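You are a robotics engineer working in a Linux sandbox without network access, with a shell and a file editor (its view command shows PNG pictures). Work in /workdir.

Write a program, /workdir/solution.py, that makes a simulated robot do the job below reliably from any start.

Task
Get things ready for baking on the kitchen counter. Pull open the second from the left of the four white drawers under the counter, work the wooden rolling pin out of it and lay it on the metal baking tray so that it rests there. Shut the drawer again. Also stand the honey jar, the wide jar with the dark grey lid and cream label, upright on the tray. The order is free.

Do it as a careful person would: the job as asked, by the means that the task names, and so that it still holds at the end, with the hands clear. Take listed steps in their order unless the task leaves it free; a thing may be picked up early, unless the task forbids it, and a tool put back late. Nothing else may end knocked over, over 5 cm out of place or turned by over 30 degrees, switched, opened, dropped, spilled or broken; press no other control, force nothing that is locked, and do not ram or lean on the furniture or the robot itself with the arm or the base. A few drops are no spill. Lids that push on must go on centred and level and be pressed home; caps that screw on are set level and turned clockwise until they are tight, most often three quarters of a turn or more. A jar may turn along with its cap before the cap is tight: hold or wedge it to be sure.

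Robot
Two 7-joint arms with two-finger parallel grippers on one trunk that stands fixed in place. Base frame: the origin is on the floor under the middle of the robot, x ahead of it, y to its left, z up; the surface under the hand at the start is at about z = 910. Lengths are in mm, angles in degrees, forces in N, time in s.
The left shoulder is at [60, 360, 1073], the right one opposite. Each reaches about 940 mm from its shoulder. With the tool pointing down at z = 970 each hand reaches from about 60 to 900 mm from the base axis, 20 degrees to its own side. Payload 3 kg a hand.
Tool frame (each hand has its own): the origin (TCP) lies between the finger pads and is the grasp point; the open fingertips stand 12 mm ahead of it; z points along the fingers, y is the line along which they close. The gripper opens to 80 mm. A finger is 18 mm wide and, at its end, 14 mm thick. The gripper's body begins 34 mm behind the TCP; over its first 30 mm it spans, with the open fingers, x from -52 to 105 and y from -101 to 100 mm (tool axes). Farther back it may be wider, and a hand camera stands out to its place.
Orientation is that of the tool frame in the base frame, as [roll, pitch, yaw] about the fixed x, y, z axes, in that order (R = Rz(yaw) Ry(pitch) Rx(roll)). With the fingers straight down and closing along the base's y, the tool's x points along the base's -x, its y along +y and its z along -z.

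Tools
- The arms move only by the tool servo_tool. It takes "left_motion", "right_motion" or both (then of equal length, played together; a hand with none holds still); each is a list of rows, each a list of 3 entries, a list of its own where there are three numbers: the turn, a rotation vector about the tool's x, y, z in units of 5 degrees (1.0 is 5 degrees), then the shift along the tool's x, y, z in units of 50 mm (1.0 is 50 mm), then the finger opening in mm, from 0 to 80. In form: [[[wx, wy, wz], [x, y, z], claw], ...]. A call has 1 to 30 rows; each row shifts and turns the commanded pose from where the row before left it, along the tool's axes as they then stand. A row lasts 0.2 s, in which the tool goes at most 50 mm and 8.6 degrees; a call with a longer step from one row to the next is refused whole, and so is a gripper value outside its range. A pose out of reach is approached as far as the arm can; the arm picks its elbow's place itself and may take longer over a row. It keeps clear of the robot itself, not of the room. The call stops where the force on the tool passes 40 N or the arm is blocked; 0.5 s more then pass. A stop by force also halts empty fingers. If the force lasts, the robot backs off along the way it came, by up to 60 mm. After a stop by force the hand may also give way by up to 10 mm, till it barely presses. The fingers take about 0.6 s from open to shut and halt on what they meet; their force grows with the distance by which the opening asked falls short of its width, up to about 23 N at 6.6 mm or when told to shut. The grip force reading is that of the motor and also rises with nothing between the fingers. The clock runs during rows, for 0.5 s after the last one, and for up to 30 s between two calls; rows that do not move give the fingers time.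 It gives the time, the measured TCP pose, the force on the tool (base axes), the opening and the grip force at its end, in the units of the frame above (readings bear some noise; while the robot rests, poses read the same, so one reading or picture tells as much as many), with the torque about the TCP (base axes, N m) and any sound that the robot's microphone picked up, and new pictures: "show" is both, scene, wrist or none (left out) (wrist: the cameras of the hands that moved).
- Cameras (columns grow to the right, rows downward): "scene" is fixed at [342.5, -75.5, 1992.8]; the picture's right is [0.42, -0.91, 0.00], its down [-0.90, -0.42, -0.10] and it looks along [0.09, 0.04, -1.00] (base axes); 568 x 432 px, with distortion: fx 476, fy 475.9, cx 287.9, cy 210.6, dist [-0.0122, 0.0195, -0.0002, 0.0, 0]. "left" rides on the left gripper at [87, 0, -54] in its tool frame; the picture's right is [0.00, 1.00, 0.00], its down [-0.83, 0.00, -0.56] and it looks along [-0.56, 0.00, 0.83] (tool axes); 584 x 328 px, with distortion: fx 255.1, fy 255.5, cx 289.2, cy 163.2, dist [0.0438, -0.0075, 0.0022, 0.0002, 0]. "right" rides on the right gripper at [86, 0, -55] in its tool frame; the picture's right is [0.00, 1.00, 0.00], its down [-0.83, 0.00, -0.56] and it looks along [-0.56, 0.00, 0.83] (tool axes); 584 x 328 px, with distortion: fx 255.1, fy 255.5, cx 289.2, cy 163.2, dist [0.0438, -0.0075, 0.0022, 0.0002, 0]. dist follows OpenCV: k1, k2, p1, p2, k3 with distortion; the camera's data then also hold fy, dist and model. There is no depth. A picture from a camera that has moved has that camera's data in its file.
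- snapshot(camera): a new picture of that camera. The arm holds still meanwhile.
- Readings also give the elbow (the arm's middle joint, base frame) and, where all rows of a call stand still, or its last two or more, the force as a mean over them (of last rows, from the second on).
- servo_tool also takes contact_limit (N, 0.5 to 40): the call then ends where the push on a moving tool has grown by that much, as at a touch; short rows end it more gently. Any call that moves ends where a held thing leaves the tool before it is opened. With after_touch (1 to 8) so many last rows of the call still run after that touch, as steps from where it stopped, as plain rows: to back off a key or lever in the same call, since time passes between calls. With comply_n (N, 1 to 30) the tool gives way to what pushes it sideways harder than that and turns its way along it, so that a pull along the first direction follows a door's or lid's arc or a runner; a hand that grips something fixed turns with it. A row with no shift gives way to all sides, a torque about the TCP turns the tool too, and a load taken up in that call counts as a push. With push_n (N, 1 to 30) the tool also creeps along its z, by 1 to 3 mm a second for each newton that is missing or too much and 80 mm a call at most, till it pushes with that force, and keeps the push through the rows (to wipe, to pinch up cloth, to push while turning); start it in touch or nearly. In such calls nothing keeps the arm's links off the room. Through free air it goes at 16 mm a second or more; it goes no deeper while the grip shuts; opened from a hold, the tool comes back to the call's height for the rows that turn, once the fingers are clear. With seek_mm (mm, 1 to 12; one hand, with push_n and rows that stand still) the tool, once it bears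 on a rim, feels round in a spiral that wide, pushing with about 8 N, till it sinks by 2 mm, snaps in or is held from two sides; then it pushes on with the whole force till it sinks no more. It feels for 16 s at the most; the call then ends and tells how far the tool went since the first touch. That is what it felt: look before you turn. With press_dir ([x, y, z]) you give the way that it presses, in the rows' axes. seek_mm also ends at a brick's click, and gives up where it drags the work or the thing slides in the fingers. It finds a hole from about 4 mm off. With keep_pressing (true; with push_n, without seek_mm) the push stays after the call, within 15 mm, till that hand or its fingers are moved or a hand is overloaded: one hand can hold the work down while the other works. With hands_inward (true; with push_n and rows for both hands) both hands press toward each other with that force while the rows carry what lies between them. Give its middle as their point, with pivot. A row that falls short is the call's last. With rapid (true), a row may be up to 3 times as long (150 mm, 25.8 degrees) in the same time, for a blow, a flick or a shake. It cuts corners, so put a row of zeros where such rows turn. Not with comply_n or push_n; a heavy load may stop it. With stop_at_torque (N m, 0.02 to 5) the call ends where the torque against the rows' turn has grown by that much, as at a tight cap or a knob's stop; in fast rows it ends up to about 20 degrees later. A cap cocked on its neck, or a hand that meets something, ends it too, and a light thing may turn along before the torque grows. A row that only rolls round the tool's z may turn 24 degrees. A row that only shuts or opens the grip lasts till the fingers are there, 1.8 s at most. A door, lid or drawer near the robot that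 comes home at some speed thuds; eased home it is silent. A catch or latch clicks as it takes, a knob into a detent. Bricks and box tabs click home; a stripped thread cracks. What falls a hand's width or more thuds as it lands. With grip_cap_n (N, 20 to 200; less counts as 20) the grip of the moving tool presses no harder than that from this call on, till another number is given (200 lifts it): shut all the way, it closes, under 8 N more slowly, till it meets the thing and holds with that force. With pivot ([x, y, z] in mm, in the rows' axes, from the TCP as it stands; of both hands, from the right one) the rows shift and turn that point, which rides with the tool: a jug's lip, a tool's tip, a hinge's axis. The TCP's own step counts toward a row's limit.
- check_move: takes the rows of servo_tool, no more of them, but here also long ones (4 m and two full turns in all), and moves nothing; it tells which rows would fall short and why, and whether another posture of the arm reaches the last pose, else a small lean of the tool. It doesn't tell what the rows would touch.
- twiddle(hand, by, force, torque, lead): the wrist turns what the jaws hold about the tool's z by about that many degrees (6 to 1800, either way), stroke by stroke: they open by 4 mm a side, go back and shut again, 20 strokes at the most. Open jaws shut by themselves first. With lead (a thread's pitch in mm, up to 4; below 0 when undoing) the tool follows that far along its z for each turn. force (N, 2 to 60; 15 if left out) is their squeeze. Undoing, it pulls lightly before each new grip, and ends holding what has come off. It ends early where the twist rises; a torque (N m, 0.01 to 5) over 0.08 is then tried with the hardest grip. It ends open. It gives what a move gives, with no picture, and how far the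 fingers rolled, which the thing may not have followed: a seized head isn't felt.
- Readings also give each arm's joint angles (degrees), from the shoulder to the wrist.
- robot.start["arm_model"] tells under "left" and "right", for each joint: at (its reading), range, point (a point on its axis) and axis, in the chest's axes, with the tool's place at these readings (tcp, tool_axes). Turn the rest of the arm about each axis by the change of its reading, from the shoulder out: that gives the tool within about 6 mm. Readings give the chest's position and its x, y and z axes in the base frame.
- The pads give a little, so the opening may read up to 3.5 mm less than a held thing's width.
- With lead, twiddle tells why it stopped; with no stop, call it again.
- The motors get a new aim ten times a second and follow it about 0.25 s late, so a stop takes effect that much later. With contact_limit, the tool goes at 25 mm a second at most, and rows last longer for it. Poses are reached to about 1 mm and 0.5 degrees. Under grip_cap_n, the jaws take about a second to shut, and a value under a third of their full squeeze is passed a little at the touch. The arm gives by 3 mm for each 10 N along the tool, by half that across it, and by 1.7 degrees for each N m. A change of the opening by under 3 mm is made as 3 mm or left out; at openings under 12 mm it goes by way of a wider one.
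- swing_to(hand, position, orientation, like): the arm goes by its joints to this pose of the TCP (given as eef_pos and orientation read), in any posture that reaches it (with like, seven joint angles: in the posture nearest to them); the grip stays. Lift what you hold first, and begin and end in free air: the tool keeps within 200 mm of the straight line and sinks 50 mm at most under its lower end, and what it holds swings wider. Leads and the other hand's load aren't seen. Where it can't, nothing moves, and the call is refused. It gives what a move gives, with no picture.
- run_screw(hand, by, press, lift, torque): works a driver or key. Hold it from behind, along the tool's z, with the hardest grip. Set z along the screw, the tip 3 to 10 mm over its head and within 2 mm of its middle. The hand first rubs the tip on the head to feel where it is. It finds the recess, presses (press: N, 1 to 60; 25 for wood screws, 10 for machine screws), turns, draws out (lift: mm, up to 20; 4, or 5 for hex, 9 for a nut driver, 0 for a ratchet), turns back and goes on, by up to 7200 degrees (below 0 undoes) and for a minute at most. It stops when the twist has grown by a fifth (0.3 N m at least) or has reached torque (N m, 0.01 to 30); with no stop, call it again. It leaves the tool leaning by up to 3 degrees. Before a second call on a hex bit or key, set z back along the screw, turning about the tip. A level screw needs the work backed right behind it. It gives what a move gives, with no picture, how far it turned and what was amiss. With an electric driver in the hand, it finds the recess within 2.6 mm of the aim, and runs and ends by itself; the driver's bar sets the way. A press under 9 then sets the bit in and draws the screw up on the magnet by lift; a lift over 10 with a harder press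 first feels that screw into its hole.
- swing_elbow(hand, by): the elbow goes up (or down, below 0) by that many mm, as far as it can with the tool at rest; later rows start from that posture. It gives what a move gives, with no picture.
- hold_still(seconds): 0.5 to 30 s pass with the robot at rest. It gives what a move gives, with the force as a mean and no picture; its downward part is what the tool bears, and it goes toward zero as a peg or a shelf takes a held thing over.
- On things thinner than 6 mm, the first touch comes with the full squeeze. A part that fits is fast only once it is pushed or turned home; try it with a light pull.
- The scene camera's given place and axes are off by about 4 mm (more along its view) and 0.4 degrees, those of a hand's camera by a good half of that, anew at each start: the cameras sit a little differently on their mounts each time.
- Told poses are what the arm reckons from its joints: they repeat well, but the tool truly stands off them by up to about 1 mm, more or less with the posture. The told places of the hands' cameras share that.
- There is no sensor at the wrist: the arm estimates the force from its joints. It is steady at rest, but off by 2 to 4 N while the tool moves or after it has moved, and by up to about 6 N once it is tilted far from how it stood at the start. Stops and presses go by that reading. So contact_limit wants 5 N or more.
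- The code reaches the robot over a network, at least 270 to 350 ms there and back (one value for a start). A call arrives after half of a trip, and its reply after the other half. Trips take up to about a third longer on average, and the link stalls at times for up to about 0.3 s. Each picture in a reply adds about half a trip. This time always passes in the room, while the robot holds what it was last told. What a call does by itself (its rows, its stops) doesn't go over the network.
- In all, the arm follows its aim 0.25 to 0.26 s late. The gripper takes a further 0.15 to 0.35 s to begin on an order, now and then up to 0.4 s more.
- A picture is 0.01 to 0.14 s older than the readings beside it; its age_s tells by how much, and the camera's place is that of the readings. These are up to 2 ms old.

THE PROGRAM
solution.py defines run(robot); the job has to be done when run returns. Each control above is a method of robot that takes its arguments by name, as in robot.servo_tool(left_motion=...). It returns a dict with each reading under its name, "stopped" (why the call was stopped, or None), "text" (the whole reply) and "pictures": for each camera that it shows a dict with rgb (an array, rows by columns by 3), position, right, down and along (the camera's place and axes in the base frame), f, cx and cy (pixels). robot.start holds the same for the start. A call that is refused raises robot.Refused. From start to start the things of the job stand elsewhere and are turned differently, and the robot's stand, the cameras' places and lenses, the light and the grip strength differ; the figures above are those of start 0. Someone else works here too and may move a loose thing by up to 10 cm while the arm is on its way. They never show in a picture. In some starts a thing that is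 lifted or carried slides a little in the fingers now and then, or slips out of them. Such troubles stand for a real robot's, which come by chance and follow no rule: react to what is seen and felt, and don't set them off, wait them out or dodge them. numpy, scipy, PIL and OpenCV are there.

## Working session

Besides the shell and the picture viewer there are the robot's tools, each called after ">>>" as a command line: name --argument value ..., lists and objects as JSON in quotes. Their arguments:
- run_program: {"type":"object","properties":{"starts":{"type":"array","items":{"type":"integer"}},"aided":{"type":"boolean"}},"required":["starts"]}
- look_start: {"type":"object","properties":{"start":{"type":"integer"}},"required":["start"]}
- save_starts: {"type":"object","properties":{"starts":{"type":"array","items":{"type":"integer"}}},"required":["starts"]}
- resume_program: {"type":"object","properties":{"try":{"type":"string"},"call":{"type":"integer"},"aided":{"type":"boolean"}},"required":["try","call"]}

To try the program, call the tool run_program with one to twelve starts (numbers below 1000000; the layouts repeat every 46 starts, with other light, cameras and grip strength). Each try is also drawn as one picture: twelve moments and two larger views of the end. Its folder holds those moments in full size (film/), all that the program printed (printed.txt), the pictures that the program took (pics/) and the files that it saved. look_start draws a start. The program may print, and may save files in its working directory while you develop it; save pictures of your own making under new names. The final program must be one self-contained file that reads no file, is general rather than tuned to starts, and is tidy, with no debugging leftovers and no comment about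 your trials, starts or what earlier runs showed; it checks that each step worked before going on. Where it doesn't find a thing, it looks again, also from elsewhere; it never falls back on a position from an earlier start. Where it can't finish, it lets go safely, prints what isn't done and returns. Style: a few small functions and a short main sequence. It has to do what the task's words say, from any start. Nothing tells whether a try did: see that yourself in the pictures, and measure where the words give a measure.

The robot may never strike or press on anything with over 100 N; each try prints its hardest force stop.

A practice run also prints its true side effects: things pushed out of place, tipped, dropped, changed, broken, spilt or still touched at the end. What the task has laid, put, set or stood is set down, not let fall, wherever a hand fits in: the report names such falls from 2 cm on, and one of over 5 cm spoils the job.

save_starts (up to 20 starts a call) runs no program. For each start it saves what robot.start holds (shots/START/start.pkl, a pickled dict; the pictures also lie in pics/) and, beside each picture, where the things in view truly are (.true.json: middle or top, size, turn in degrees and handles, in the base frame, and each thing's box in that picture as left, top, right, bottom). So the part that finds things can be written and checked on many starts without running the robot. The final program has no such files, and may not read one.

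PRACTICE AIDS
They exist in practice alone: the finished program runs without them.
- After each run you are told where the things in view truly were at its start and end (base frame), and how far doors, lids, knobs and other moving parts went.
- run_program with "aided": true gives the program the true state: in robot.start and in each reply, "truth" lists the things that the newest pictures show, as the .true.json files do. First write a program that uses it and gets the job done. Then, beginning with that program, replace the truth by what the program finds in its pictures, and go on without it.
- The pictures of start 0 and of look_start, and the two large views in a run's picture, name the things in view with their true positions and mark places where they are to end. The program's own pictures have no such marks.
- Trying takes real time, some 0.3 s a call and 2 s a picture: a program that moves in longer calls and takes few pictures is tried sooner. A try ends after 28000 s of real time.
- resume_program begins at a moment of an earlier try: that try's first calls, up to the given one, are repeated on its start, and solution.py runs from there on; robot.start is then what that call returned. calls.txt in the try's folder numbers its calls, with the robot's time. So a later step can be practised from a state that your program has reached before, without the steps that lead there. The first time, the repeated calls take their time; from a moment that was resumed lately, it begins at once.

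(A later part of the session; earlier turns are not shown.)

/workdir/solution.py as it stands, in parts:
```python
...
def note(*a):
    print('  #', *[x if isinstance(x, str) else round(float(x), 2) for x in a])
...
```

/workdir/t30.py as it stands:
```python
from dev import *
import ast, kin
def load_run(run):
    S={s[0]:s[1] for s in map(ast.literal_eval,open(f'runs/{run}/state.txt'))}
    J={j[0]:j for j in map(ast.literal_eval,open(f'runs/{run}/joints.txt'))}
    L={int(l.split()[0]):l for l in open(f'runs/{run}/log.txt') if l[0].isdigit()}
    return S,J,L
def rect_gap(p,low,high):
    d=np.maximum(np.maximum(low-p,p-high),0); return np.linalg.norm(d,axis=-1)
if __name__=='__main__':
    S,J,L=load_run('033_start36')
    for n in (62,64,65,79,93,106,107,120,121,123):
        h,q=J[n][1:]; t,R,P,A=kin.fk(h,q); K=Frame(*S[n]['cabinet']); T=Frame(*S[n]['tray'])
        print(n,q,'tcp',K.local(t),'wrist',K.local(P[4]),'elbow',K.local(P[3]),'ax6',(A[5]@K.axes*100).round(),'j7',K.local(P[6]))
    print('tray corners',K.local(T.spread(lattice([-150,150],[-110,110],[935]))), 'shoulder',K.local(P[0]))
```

>>> run_program --starts '[99,109,125,128,133,93,84,106,90,92,95,101]' --aided true

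```text
start 99: the program ran to its end; ended at 284 s after 126 calls; force stops 0; side effects: none; picture: runs/037_start99/film.png
truly, at the start (base frame, mm): second counter drawer middle [660.0, -430.0, 731.0], slid to 0.0 (shut 0.0, open 370.0); baking tray middle [588.0, -491.0, 922.0], turned -138.0 degrees; jar of honey middle [530.0, -802.0, 962.0], turned 152.0 degrees; cumin jar middle [672.0, -714.0, 955.0], turned -120.0 degrees; bottle of vanilla essence middle [743.0, -672.0, 965.0], turned -120.0 degrees; bottle of soy sauce middle [637.0, -863.0, 1027.0], turned -120.0 degrees
truly, at the end (base frame, mm): second counter drawer middle [660.0, -430.0, 731.0], slid to 0.0 (shut 0.0, open 370.0); rolling pin middle [562.0, -461.0, 946.0], turned -48.0 degrees; baking tray middle [588.0, -491.0, 922.0], turned -138.0 degrees; jar of honey middle [556.0, -597.0, 966.0], turned -154.0 degrees
truly, parts that move: second counter drawer slides from 0 (shut) to 370 (open) mm: 0 at the start, 0 to 354.9 on the way, 0 at the end; rice cooker lever slides from 0 (shut) to 16 (open) mm: -0 at the start, -0 to -0 on the way, -0 at the end; left sliding window slides from 0 (shut) to 800 (open) mm: 0 at the start, 0 to 0 on the way, 0 at the end; third counter drawer slides from 0 (shut) to 370 (open) mm: 0 at the start, 0 to 0 on the way, 0 at the end; fourth counter drawer slides from 0 (shut) to 370 (open) mm: 0 at the start, 0 to 0 on the way, 0 at the end; first counter drawer slides from 0 (shut) to 370 (open) mm: 0 at the start, 0 to 0 on the way, 0 at the end; second counter door turns from 0 (shut) to 100 (open) degrees: 0 at the start, 0 to 0 on the way, 0 at the end
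Done.

start 109: the program ran to its end; ended at 319 s after 150 calls; force stops 0; side effects: none; picture: runs/037_start109/film.png
truly, at the start (base frame, mm): second counter drawer middle [660.0, -430.0, 731.0], slid to 0.0 (shut 0.0, open 370.0); baking tray middle [509.0, -505.0, 922.0], turned 57.0 degrees; jar of honey middle [586.0, -763.0, 962.0], turned 42.0 degrees; cumin jar middle [672.0, -714.0, 955.0], turned -120.0 degrees; bottle of vanilla essence middle [743.0, -672.0, 965.0], turned -120.0 degrees; bottle of soy sauce middle [637.0, -863.0, 1027.0], turned -120.0 degrees
truly, at the end (base frame, mm): second counter drawer middle [660.0, -430.0, 731.0], slid to 0.2 (shut 0.0, open 370.0); rolling pin middle [476.0, -467.0, 946.0], turned 147.0 degrees; baking tray middle [509.0, -505.0, 922.0], turned 57.0 degrees; jar of honey middle [501.0, -611.0, 966.0], turned 50.0 degrees
truly, parts that move: second counter drawer slides from 0 (shut) to 370 (open) mm: 0 at the start, 0 to 349.5 on the way, 0.2 at the end; rice cooker lever slides from 0 (shut) to 16 (open) mm: -0 at the start, -0 to -0 on the way, -0 at the end; third counter drawer slides from 0 (shut) to 370 (open) mm: 0 at the start, 0 to 0 on the way, 0 at the end; first counter drawer slides from 0 (shut) to 370 (open) mm: 0 at the start, 0 to 0 on the way, 0 at the end; second counter door turns from 0 (shut) to 100 (open) degrees: 0 at the start, 0 to 0 on the way, 0 at the end
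Done.

start 125: the program ran to its end; ended at 389 s after 160 calls; force stops 0; side effects: none; picture: runs/037_start125/film.png
truly, at the start (base frame, mm): second counter drawer middle [660.0, -359.0, 731.0], slid to 0.0 (shut 0.0, open 370.0); baking tray middle [521.0, -380.0, 922.0], turned 140.0 degrees; jar of honey middle [567.0, -686.0, 962.0], turned 147.0 degrees; cumin jar middle [672.0, -643.0, 955.0], turned -120.0 degrees; bottle of vanilla essence middle [743.0, -601.0, 965.0], turned -120.0 degrees; bottle of soy sauce middle [637.0, -792.0, 1027.0], turned -120.0 degrees; jar of instant coffee middle [714.0, -714.0, 972.0], turned -120.0 degrees; rice cooker lid middle [354.0, -905.0, 1135.0], turned -135.0 degrees; bottle of chilli sauce middle [778.0, -693.0, 985.0], turned -120.0 degrees
truly, at the end (base frame, mm): second counter drawer middle [660.0, -359.0, 731.0], slid to 0.0 (shut 0.0, open 370.0); rolling pin middle [542.0, -341.0, 946.0], turned -130.0 degrees; baking tray middle [521.0, -380.0, 922.0], turned 140.0 degrees; jar of honey middle [554.0, -482.0, 966.0], turned 162.0 degrees; rice cooker lid middle [354.0, -905.0, 1135.0], turned -135.0 degrees; rice cooker lever middle [227.0, -810.0, 974.0], slid to -0.0 (shut 0.0, open 16.0)
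truly, parts that move: second counter drawer slides from 0 (shut) to 370 (open) mm: 0 at the start, 0 to 350.3 on the way, 0 at the end; rice cooker lever slides from 0 (shut) to 16 (open) mm: -0 at the start, -0 to -0 on the way, -0 at the end; third counter drawer slides from 0 (shut) to 370 (open) mm: 0 at the start, 0 to 0 on the way, 0 at the end; fourth counter drawer slides from 0 (shut) to 370 (open) mm: 0 at the start, 0 to 0 on the way, 0 at the end; first counter drawer slides from 0 (shut) to 370 (open) mm: 0 at the start, 0 to 0 on the way, 0 at the end; second counter door turns from 0 (shut) to 100 (open) degrees: 0 at the start, 0 to 0 on the way, 0 at the end
stand_jar: the jar was moved
Done.

start 128: the program ran to its end; ended at 325 s after 135 calls; force stops 0; side effects: none; picture: runs/037_start128/film.png
truly, at the start (base frame, mm): second counter drawer middle [625.0, -395.0, 731.0], slid to 0.0 (shut 0.0, open 370.0); baking tray middle [490.0, -442.0, 922.0], turned 160.0 degrees; jar of honey middle [497.0, -761.0, 962.0], turned 160.0 degrees; cumin jar middle [637.0, -679.0, 955.0], turned -120.0 degrees; bottle of soy sauce middle [601.0, -827.0, 1027.0], turned -120.0 degrees; rice cooker lid middle [318.0, -940.0, 1135.0], turned -135.0 degrees; bottle of vanilla essence middle [707.0, -636.0, 965.0], turned -120.0 degrees; rice cooker lever middle [192.0, -845.0, 974.0], slid to -0.0 (shut 0.0, open 16.0); jar of instant coffee middle [679.0, -749.0, 972.0], turned -120.0 degrees
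truly, at the end (base frame, mm): second counter drawer middle [625.0, -395.0, 731.0], slid to 0.0 (shut 0.0, open 370.0); rolling pin middle [499.0, -396.0, 946.0], turned -110.0 degrees; baking tray middle [490.0, -442.0, 922.0], turned 160.0 degrees; jar of honey middle [562.0, -522.0, 966.0], turned -136.0 degrees; rice cooker lid middle [318.0, -940.0, 1135.0], turned -135.0 degrees; rice cooker lever middle [192.0, -845.0, 974.0], slid to -0.0 (shut 0.0, open 16.0)
truly, parts that move: second counter drawer slides from 0 (shut) to 370 (open) mm: 0 at the start, 0 to 309.6 on the way, 0 at the end; rice cooker lever slides from 0 (shut) to 16 (open) mm: -0 at the start, -0 to -0 on the way, -0 at the end; left sliding window slides from 0 (shut) to 800 (open) mm: 0 at the start, 0 to 0 on the way, 0 at the end; third counter drawer slides from 0 (shut) to 370 (open) mm: 0 at the start, 0 to 0 on the way, 0 at the end; fourth counter drawer slides from 0 (shut) to 370 (open) mm: 0 at the start, 0 to 0 on the way, 0 at the end; first counter drawer slides from 0 (shut) to 370 (open) mm: 0 at the start, 0 to 0 on the way, 0 at the end; second counter door turns from 0 (shut) to 100 (open) degrees: 0 at the start, 0 to 0 on the way, 0 at the end
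Done.

start 133: the program ran to its end; ended at 254 s after 117 calls; force stops 0; side effects: none; picture: runs/037_start133/film.png
truly, at the start (base frame, mm): second counter drawer middle [660.0, -359.0, 731.0], slid to 0.0 (shut 0.0, open 370.0); baking tray middle [553.0, -404.0, 922.0], turned 126.0 degrees; jar of honey middle [549.0, -697.0, 962.0], turned 104.0 degrees; rice cooker lid middle [354.0, -905.0, 1135.0], turned -135.0 degrees; cumin jar middle [672.0, -643.0, 955.0], turned -120.0 degrees; rice cooker lever middle [227.0, -810.0, 974.0], slid to -0.0 (shut 0.0, open 16.0)
truly, at the end (base frame, mm): second counter drawer middle [660.0, -359.0, 731.0], slid to -0.0 (shut 0.0, open 370.0); rolling pin middle [584.0, -373.0, 946.0], turned 35.0 degrees; baking tray middle [553.0, -404.0, 922.0], turned 126.0 degrees; jar of honey middle [556.0, -507.0, 966.0], turned 119.0 degrees; rice cooker lid middle [354.0, -905.0, 1135.0], turned -135.0 degrees; rice cooker lever middle [227.0, -810.0, 974.0], slid to -0.0 (shut 0.0, open 16.0)
truly, parts that move: second counter drawer slides from 0 (shut) to 370 (open) mm: 0 at the start, 0 to 349.2 on the way, -0 at the end; rice cooker lever slides from 0 (shut) to 16 (open) mm: -0 at the start, -0 to -0 on the way, -0 at the end; third counter drawer slides from 0 (shut) to 370 (open) mm: 0 at the start, 0 to 0 on the way, 0 at the end; fourth counter drawer slides from 0 (shut) to 370 (open) mm: 0 at the start, 0 to 0 on the way, 0 at the end; first counter drawer slides from 0 (shut) to 370 (open) mm: 0 at the start, 0 to 0 on the way, 0 at the end; second counter door turns from 0 (shut) to 100 (open) degrees: 0 at the start, 0 to 0 on the way, 0 at the end
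Done.

start 93: the program ran to its end; ended at 284 s after 125 calls; force stops 0; side effects: none; picture: runs/037_start93/film.png
truly, at the start (base frame, mm): second counter drawer middle [748.0, 271.0, 731.0], slid to 0.0 (shut 0.0, open 370.0); baking tray middle [810.0, 74.0, 922.0], turned -49.0 degrees; jar of honey middle [916.0, 318.0, 962.0], turned 48.0 degrees; jug of lemonade middle [851.0, 553.0, 995.0], turned 155.0 degrees
truly, at the end (base frame, mm): second counter drawer middle [748.0, 271.0, 731.0], slid to -0.0 (shut 0.0, open 370.0); rolling pin middle [772.0, 52.0, 946.0], turned 41.0 degrees; baking tray middle [810.0, 74.0, 922.0], turned -49.0 degrees; jar of honey middle [912.0, 41.0, 966.0], turned 30.0 degrees
truly, parts that move: second counter drawer slides from 0 (shut) to 370 (open) mm: 0 at the start, 0 to 358.5 on the way, -0 at the end; third counter drawer slides from 0 (shut) to 370 (open) mm: 0 at the start, 0 to 0 on the way, 0 at the end; rice cooker lever slides from 0 (shut) to 16 (open) mm: -0 at the start, -0 to -0 on the way, -0 at the end; first counter drawer slides from 0 (shut) to 370 (open) mm: 0 at the start, 0 to 0 on the way, 0 at the end; second counter door turns from 0 (shut) to 100 (open) degrees: 0 at the start, 0 to 0 on the way, 0 at the end
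Done.

start 84: the program ran to its end; ended at 272 s after 113 calls; force stops 0; side effects: none; picture: runs/037_start84/film.png
truly, at the start (base frame, mm): second counter drawer middle [771.0, 212.0, 731.0], slid to 0.0 (shut 0.0, open 370.0); baking tray middle [723.0, -2.0, 922.0], turned -107.0 degrees; jar of honey middle [940.0, -75.0, 962.0], turned -93.0 degrees; rice cooker lever middle [783.0, -412.0, 974.0], slid to -0.0 (shut 0.0, open 16.0)
truly, at the end (base frame, mm): second counter drawer middle [771.0, 212.0, 731.0], slid to 0.0 (shut 0.0, open 370.0); rolling pin middle [682.0, -2.0, 946.0], turned 163.0 degrees; baking tray middle [723.0, -2.0, 922.0], turned -107.0 degrees; jar of honey middle [807.0, 66.0, 966.0], turned -81.0 degrees
truly, parts that move: second counter drawer slides from 0 (shut) to 370 (open) mm: 0 at the start, 0 to 354.4 on the way, 0 at the end; rice cooker lever slides from 0 (shut) to 16 (open) mm: -0 at the start, -0 to -0 on the way, -0 at the end; third counter drawer slides from 0 (shut) to 370 (open) mm: 0 at the start, 0 to 0 on the way, 0 at the end; first counter drawer slides from 0 (shut) to 370 (open) mm: 0 at the start, 0 to 0 on the way, 0 at the end; second counter door turns from 0 (shut) to 100 (open) degrees: 0 at the start, 0 to 0 on the way, 0 at the end
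Done.

start 106: the program ran to its end; ended at 283 s after 121 calls; force stops 0; side effects: none; picture: runs/037_start106/film.png
truly, at the start (base frame, mm): second counter drawer middle [771.0, 162.0, 731.0], slid to 0.0 (shut 0.0, open 370.0); baking tray middle [703.0, 16.0, 922.0], turned -127.0 degrees; jar of honey middle [947.0, -124.0, 962.0], turned 147.0 degrees
truly, at the end (base frame, mm): second counter drawer middle [771.0, 162.0, 731.0], slid to -0.0 (shut 0.0, open 370.0); rolling pin middle [665.0, 38.0, 946.0], turned 143.0 degrees; baking tray middle [703.0, 16.0, 922.0], turned -127.0 degrees; jar of honey middle [805.0, 56.0, 966.0], turned 161.0 degrees
truly, parts that move: second counter drawer slides from 0 (shut) to 370 (open) mm: 0 at the start, 0 to 363.2 on the way, -0 at the end; rice cooker lever slides from 0 (shut) to 16 (open) mm: -0 at the start, -0 to -0 on the way, -0 at the end; third counter drawer slides from 0 (shut) to 370 (open) mm: 0 at the start, 0 to 0 on the way, 0 at the end; first counter drawer slides from 0 (shut) to 370 (open) mm: 0 at the start, 0 to 0 on the way, 0 at the end; second counter door turns from 0 (shut) to 100 (open) degrees: 0 at the start, 0 to 0 on the way, 0 at the end
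Done.

start 90: the program ran to its end; ended at 262 s after 118 calls; force stops 0; side effects: none; picture: runs/037_start90/film.png
truly, at the start (base frame, mm): second counter drawer middle [671.0, 212.0, 731.0], slid to 0.0 (shut 0.0, open 370.0); baking tray middle [600.0, 64.0, 922.0], turned 93.0 degrees; jar of honey middle [822.0, -89.0, 962.0], turned 83.0 degrees; rice cooker lever middle [683.0, -412.0, 974.0], slid to -0.0 (shut 0.0, open 16.0)
truly, at the end (base frame, mm): second counter drawer middle [671.0, 212.0, 731.0], slid to 0.0 (shut 0.0, open 370.0); rolling pin middle [554.0, 76.0, 946.0], turned -177.0 degrees; baking tray middle [600.0, 64.0, 922.0], turned 93.0 degrees; jar of honey middle [655.0, -25.0, 966.0], turned 93.0 degrees
truly, parts that move: second counter drawer slides from 0 (shut) to 370 (open) mm: 0 at the start, 0 to 314.2 on the way, 0 at the end; rice cooker lever slides from 0 (shut) to 16 (open) mm: -0 at the start, -0 to -0 on the way, -0 at the end; third counter drawer slides from 0 (shut) to 370 (open) mm: 0 at the start, 0 to 0 on the way, 0 at the end; fourth counter drawer slides from 0 (shut) to 370 (open) mm: 0 at the start, 0 to 0 on the way, 0 at the end; first counter drawer slides from 0 (shut) to 370 (open) mm: 0 at the start, 0 to 0 on the way, 0 at the end; second counter door turns from 0 (shut) to 100 (open) degrees: 0 at the start, 0 to 0 on the way, 0 at the end
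Done.

start 92: the program ran to its end; ended at 263 s after 116 calls; force stops 0; side effects: none; picture: runs/037_start92/film.png
truly, at the start (base frame, mm): second counter drawer middle [671.0, 163.0, 731.0], slid to 0.0 (shut 0.0, open 370.0); baking tray middle [623.0, 52.0, 922.0], turned -44.0 degrees; jar of honey middle [864.0, -160.0, 962.0], turned 19.0 degrees; cumin jar middle [880.0, -30.0, 955.0], turned -75.0 degrees; bottle of soy sauce middle [960.0, -160.0, 1027.0], turned -75.0 degrees; bottle of vanilla essence middle [900.0, 50.0, 965.0], turned -75.0 degrees; rice cooker lid middle [840.0, -440.0, 1135.0], turned -90.0 degrees; jar of instant coffee middle [960.0, -50.0, 972.0], turned -75.0 degrees; rice cooker lever middle [683.0, -462.0, 974.0], slid to -0.0 (shut 0.0, open 16.0); rice cooker pot middle [840.0, -440.0, 1033.0], turned -90.0 degrees
truly, at the end (base frame, mm): second counter drawer middle [671.0, 163.0, 731.0], slid to 0.1 (shut 0.0, open 370.0); rolling pin middle [591.0, 20.0, 946.0], turned 45.0 degrees; baking tray middle [623.0, 52.0, 922.0], turned -45.0 degrees; jar of honey middle [731.0, 25.0, 966.0], turned 52.0 degrees
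truly, parts that move: second counter drawer slides from 0 (shut) to 370 (open) mm: 0 at the start, 0 to 325.1 on the way, 0.1 at the end; rice cooker lever slides from 0 (shut) to 16 (open) mm: -0 at the start, -0 to -0 on the way, -0 at the end; third counter drawer slides from 0 (shut) to 370 (open) mm: 0 at the start, 0 to 0 on the way, 0 at the end; first counter drawer slides from 0 (shut) to 370 (open) mm: 0 at the start, 0 to 0 on the way, 0 at the end; second counter door turns from 0 (shut) to 100 (open) degrees: 0 at the start, 0 to 0 on the way, 0 at the end
Done.

start 95: the program ran to its end; ended at 295 s after 127 calls; force stops 0; side effects: none; picture: runs/037_start95/film.png
truly, at the start (base frame, mm): second counter drawer middle [721.0, 162.0, 731.0], slid to 0.0 (shut 0.0, open 370.0); baking tray middle [668.0, 54.0, 922.0], turned 99.0 degrees; jar of honey middle [881.0, -136.0, 962.0], turned 160.0 degrees
truly, at the end (base frame, mm): second counter drawer middle [721.0, 162.0, 731.0], slid to 0.0 (shut 0.0, open 370.0); rolling pin middle [621.0, 55.0, 946.0], turned -171.0 degrees; baking tray middle [668.0, 54.0, 922.0], turned 99.0 degrees; jar of honey middle [734.0, -30.0, 966.0], turned 175.0 degrees
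truly, parts that move: second counter drawer slides from 0 (shut) to 370 (open) mm: 0 at the start, 0 to 360.5 on the way, 0 at the end; rice cooker lever slides from 0 (shut) to 16 (open) mm: -0 at the start, -0 to -0 on the way, -0 at the end; third counter drawer slides from 0 (shut) to 370 (open) mm: 0 at the start, 0 to 0 on the way, 0 at the end; first counter drawer slides from 0 (shut) to 370 (open) mm: 0 at the start, 0 to 0 on the way, 0 at the end; second counter door turns from 0 (shut) to 100 (open) degrees: 0 at the start, 0 to 0 on the way, 0 at the end
stand_jar: the right arm was stopped short
Done.

start 101: the program ran to its end; ended at 262 s after 112 calls; force stops 0; side effects: none; picture: runs/037_start101/film.png
truly, at the start (base frame, mm): second counter drawer middle [671.0, 112.0, 731.0], slid to 0.0 (shut 0.0, open 370.0); baking tray middle [571.0, -122.0, 922.0], turned 82.0 degrees; jar of honey middle [854.0, -202.0, 962.0], turned 79.0 degrees; jug of lemonade middle [943.0, 240.0, 995.0], turned 110.0 degrees; rice cooker lever middle [683.0, -512.0, 974.0], slid to -0.0 (shut 0.0, open 16.0); rice cooker lid middle [840.0, -490.0, 1135.0], turned -90.0 degrees; bottle of vanilla essence middle [900.0, 0.0, 965.0], turned -75.0 degrees; tin of peas middle [970.0, 105.0, 952.0], turned -75.0 degrees; rice cooker pot middle [840.0, -490.0, 1033.0], turned -90.0 degrees; rice cooker middle [834.0, -491.0, 1005.0], turned -82.0 degrees
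truly, at the end (base frame, mm): second counter drawer middle [671.0, 112.0, 731.0], slid to -0.0 (shut 0.0, open 370.0); rolling pin middle [527.0, -103.0, 946.0], turned -8.0 degrees; baking tray middle [571.0, -122.0, 922.0], turned 82.0 degrees; jar of honey middle [610.0, -218.0, 966.0], turned 83.0 degrees; rice cooker lever middle [683.0, -512.0, 974.0], slid to -0.0 (shut 0.0, open 16.0)
truly, parts that move: second counter drawer slides from 0 (shut) to 370 (open) mm: 0 at the start, 0 to 315.8 on the way, -0 at the end; rice cooker lever slides from 0 (shut) to 16 (open) mm: -0 at the start, -0 to -0 on the way, -0 at the end; third counter drawer slides from 0 (shut) to 370 (open) mm: 0 at the start, 0 to 0 on the way, 0 at the end; fourth counter drawer slides from 0 (shut) to 370 (open) mm: 0 at the start, 0 to 0 on the way, 0 at the end; first counter drawer slides from 0 (shut) to 370 (open) mm: 0 at the start, 0 to 0 on the way, 0 at the end; second counter door turns from 0 (shut) to 100 (open) degrees: 0 at the start, 0 to 0 on the way, 0 at the end
Done.
```

```bash
cd /workdir && python lg.py 037_start95 1 50 | cut -c1-200; python t31.py; grep -l SOUND runs/037_*/log.txt; grep -h SOUND runs/037_*/log.txt | cut -c1-260 | head -20
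```

```text
1 R locate_cabinet 2 [290 -300 1129] [180 8 -180] F [1 -1 0] gap 80
2 L locate_cabinet 5 [291 300 1130] [-180 8 -180] F [0 1 -1] gap 80
3 snap R locate_cabinet (drawer [721 162 731] 0) (tray [668 54 922] 99 0) (jar [881 -136 962] 160 0)
4 snap L locate_cabinet
  # cabinet 1.05 1.16
5 swing R [park] 10 [330 -520 1250] [180 0 160] F [0 -1 0] gap 80
6 swing L [park] 12 [330 520 1250] [-180 0 -160] F [1 0 0] gap 80
7 L aim 15 [551 13 1253] [180 -1 180] F [-2 1 0] gap 80
8 snap L survey
9 L aim 18 [632 -34 1274] [-180 11 180] F [-2 0 1] gap 80
10 snap L survey
11 L aim 20 [536 -179 1284] [180 18 168] F [0 1 -2] gap 80
12 snap L survey
  # tray 0.88
  # jar 0.82
  # cooker 0.44
13 swing L [park] 25 [329 520 1250] [180 0 -160] F [-1 0 0] gap 80
14 L aim 28 [578 438 1318] [-180 14 103] F [-1 1 -1] gap 80
15 swing R [pick_jar] 33 [718 -180 1233] [180 -54 16] F [-1 -3 4] gap 80
16 snap R follow_jar
  # jar 0.98
  # heading 15.33 15.33 53.63 17.92
18 R pick_jar 37 [819 -152 1053] [-180 -54 15] F [-1 -1 3] gap 80
19 snap R follow_jar
  # jar 0.98
20 R pick_jar 41 [878 -136 1003] [-180 -54 15] F [0 -3 1] gap 80
21 R [g pick_jar] 44 [878 -136 1004] [-180 -54 15] F [0 -1 2] gap 68
22 R pick_jar 45 [871 -137 1046] [180 -54 15] F [0 -2 1] gap 20 stopped in row 5 (R hand): the held thing L the tool
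stand_jar: the R arm was stopped short
23 R [g let_go] 47 [871 -137 1046] [180 -54 15] F [-2 -3 0] gap 0
24 R withdraw 48 [800 -156 1099] [180 -54 16] F [1 -1 2] gap 0
25 R withdraw 50 [735 -174 1200] [180 -54 16] F [-1 -2 0] gap 0
26 swing R [park] 55 [330 -520 1250] [180 0 160] F [1 -3 0] gap 0
27 swing L [park] 58 [330 520 1250] [180 0 -160] F [-1 0 1] gap 80
28 L aim 62 [553 15 1254] [-180 -1 -180] F [0 -2 -2] gap 80
29 snap L survey (jar [880 -137 962] 162 0)
30 L aim 64 [632 -35 1275] [180 11 180] F [-2 1 1] gap 80
31 snap L survey
32 L aim 66 [536 -180 1284] [180 18 168] F [0 2 -1] gap 80
33 snap L survey
  # tray 0.89
  # jar 0.85
  # cooker 0.42
34 swing L [park] 70 [330 520 1250] [180 0 -160] F [1 1 0] gap 80
35 L aim 74 [578 438 1319] [-180 14 103] F [0 1 1] gap 80
36 swing R [pick_jar] 79 [717 -180 1233] [180 -54 16] F [0 -2 0] gap 0
37 snap R follow_jar
  # jar 0.98
  # heading 15.33 15.33 53.62 19.09
39 R pick_jar 82 [818 -151 1054] [-180 -54 15] F [0 -4 2] gap 80
40 snap R follow_jar
  # jar 0.98
41 R pick_jar 87 [876 -136 1003] [-180 -53 15] F [2 -4 1] gap 80
42 R [g pick_jar] 89 [876 -136 1003] [-180 -54 15] F [-1 -4 2] gap 68
43 R pick_jar 92 [808 -154 1046] [-180 -54 15] F [0 -3 -2] gap 67
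  # heading 26.16 26.16 53.62 159.16
45 R put_jar 95 [730 -32 1045] [-180 -54 26] F [0 -4 -2] gap 67
46 snap L tray_has_moved (jar [733 -30 1004] 175 0)
  # tray 0.67 0.67
47 R set_down 101 [730 -31 1008] [-180 -54 26] F [0 -5 -2] gap 67 stopped in row 22 (R hand): touch
48 R [g put_jar] 103 [731 -31 1008] [180 -54 26] F [-1 -2 2] gap 80
49 R put_jar 105 [680 -56 1055] [180 -54 26] F [-2 -3 3] gap 80
50 snap R follow_jar (jar [734 -30 966] 175 0)
  # jar 0.78
36 26 033_36 123 take r yaw -45 op 306 T [26 52 89] C [ 60 91 123] w [-53 -75 938] corner [-36 -94] mv 9.0
33 49 031_79 65 take r yaw -45 op 355 T [ 49 78 107] C [ 91 116 142] w [-86 -65 941] corner [-41 -13] mv 3.0
0 72 037_92 62 take r yaw 0 op 322 T [ 72 111 151] C [ 97 135 174] w [-96 -94 920] corner [-25 -85] mv 0.0
41 77 037133 66 take r yaw -45 op 352 T [ 77 99 121] C [ 81 105 131] w [-74 -70 943] corner [ -17 -190] mv 0.0
25 84 025_25 60 rake r yaw 0 op 323 T [178 218 258] C [ 84 123 163] w [ -82 -122 926] corner [ 81 -391] mv 0.0
26 85 031_72 60 take r yaw 0 op 320 T [ 85 115 148] C [ 95 132 169] w [-92 -95 935] corner [ -24 -150] mv 0.0
9 96 030_55 61 take r yaw 0 op 319 T [107 144 180] C [ 96 133 171] w [-93 -96 934] corner [ -26 -368] mv 0.0
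7 99 026_53 66 rake r yaw -45 op 356 T [183 218 253] C [ 99 132 167] w [-92 -78 945] corner [ 83 -239] mv 0.0
22 103 030_68 60 take r yaw 0 op 358 T [109 137 169] C [103 142 182] w [-103 -102 918] corner [ -37 -189] mv 0.0
```

```bash
cd /workdir && cat p1.py p2.py p3.py | grep -v "^ *note(" > solution.py && python - <<'E'
import ast,re
src=open('solution.py').read(); t=ast.parse(src)
print(len(src.splitlines()),'lines; longest',max(map(len,src.splitlines())))
names=[n.id for n in ast.walk(t) if isinstance(n,ast.Name) and isinstance(n.ctx,ast.Load)]+[n.attr for n in ast.walk(t) if isinstance(n,ast.Attribute) and isinstance(n.ctx,ast.Load)]
for n in ast.walk(t):
    if isinstance(n,(ast.FunctionDef,ast.ClassDef)) and n.name not in names and not n.name.startswith('__'): print('unused def',n.name)
    if isinstance(n,ast.Name) and isinstance(n.ctx,ast.Store) and n.id.isupper() and n.id not in names: print('unused const',n.id)
for f in ast.walk(t):
    if isinstance(f,ast.FunctionDef):
        st={n.id for n in ast.walk(f) if isinstance(n,ast.Name) and isinstance(n.ctx,ast.Store)}|{a.arg for a in f.args.args}
        ld={n.id for n in ast.walk(f) if isinstance(n,ast.Name) and isinstance(n.ctx,ast.Load)}
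        if st-ld-{'_'}: print(f.name,'unused',st-ld-{'_'})
print(re.findall(r'.*(?:note|truth|open\(|debug|TODO|start \d).*',src))
print(sorted([(f.end_lineno-f.lineno+1,f.name) for f in ast.walk(t) if isinstance(f,ast.FunctionDef)])[-8:])
E
python -m pyflakes solution.py 2>&1 | head; grep -n "#" solution.py; sed -n '/^def slide_by_edge/,/^def shut_drawer/p' solution.py
```

```text
1040 lines; longest 120
unused def run
[]
[(16, 'rake_pin'), (16, 'survey'), (17, 'locate_cabinet'), (19, 'lay_pin'), (22, 'slide_by_edge'), (28, 'take_pin'), (29, 'slide_by_knob'), (31, 'pick_up_pin')]
python3.13: No module named pyflakes
12:# Sizes of the furniture and of the things.
28:# ---------------------------------------------------------------- geometry
73:# ---------------------------------------------------------------- seeing
306:# ---------------------------------------------------------------- moving
413:# ---------------------------------------------------------------- the kitchen
562:# ---------------------------------------------------------------- the jar
663:# ---------------------------------------------------------------- the drawer
756:# ---------------------------------------------------------------- the pin
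1006:# ---------------------------------------------------------------- the sequence
def slide_by_edge(kitchen, target):
    """Slide the open drawer on by the top edge of its front, with the shut fingers behind it or before it."""
    cabinet, outward = kitchen.cabinet, target > kitchen.opening
    touch, clear = (DRAWER_PANEL_X + FINGER_HALF, 18) if outward else (FRONT_X - FINGER_HALF, -18)
    start, end = touch - kitchen.opening + clear, touch - target
    places = (start, 1100), (start, 850), (start, HOOK_Z), (end, HOOK_Z), (end + clear, HOOK_Z), (end + clear, 930)
    clear_hands(kitchen)
    for y, arm in itertools.product((0, -60, 60, -120, 120), kitchen.by_distance(cabinet.origin)[::-1]):
        way = [(cabinet(x, y, z), tool(cabinet.yaw)) for x, z in places]
        if arm.reaches(*way):
            break
    else:
        raise Trouble("the drawer's edge is out of reach")
    arm.claw = 0
    arm.go(*way[:2], step=40)
    arm.go(way[2], step=5, contact_limit=8)
    arm.move(way[3], step=12)
    arm.go(*way[4:], step=25)
    kitchen.opening = find_opening(arm.look(), cabinet) or 0.
    if abs(kitchen.opening - target) > 12:
        raise Trouble('the drawer did not follow the hand')
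    kitchen.opening = target


def open_drawer(kitchen):
    """Pull the drawer part way by its knob, then as far as it goes without meeting the robot's table."""
    cabinet = kitchen.cabinet
    corners_x = min(cabinet(FRONT_X, side * FRONT_WIDTH / 2)[0] for side in (-1, 1))
    widest = min(DRAWER_TRAVEL, (corners_x - ROBOT_TABLE_X - 9) / cabinet.axes[0, 0])
    part = max(140, 125 + kitchen.overhang())
    if kitchen.opening < part - 8:
        slide_by_knob(kitchen, part)
    if kitchen.opening < part - 8:
        raise Trouble('the drawer did not open')
    if kitchen.opening < widest - 12:
        slide_by_edge(kitchen, widest)


def shut_drawer(kitchen):
```

```bash
cd /workdir && grep -c "note(" solution.py; tail -14 solution.py; cp solution.py sol_038.py; ls runs | sed 's/.*start//' | sort -nu | tr '\n' ' '
```

```text
0
            clear_hands(kitchen)
    return False


def run(robot):
    kitchen = Kitchen(robot)
    if attempt(kitchen, locate_cabinet, 2):
        attempt(kitchen, stand_jar, 6)
    if kitchen.tray is None:
        print('Not done: nothing was moved.')
        return
    if attempt(kitchen, open_drawer, 3) and attempt(kitchen, lay_pin, 6):
        attempt(kitchen, shut_drawer, 3)
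    print('Done.' if attempt(kitchen, check_result, 2) else 'Not done: see above.')
0 1 2 3 4 5 6 7 8 9 10 11 12 13 14 15 16 17 18 19 20 21 22 23 24 25 26 27 28 29 30 31 32 33 34 35 36 37 38 39 40 41 42 43 44 45 46 47 48 49 50 51 52 53 54 55 56 57 58 59 60 61 62 63 64 65 66 67 68 69 70 71 72 73 74 75 76 77 78 79 80 84 90 92 93 95 99 101 106 109 125 128 133 
```

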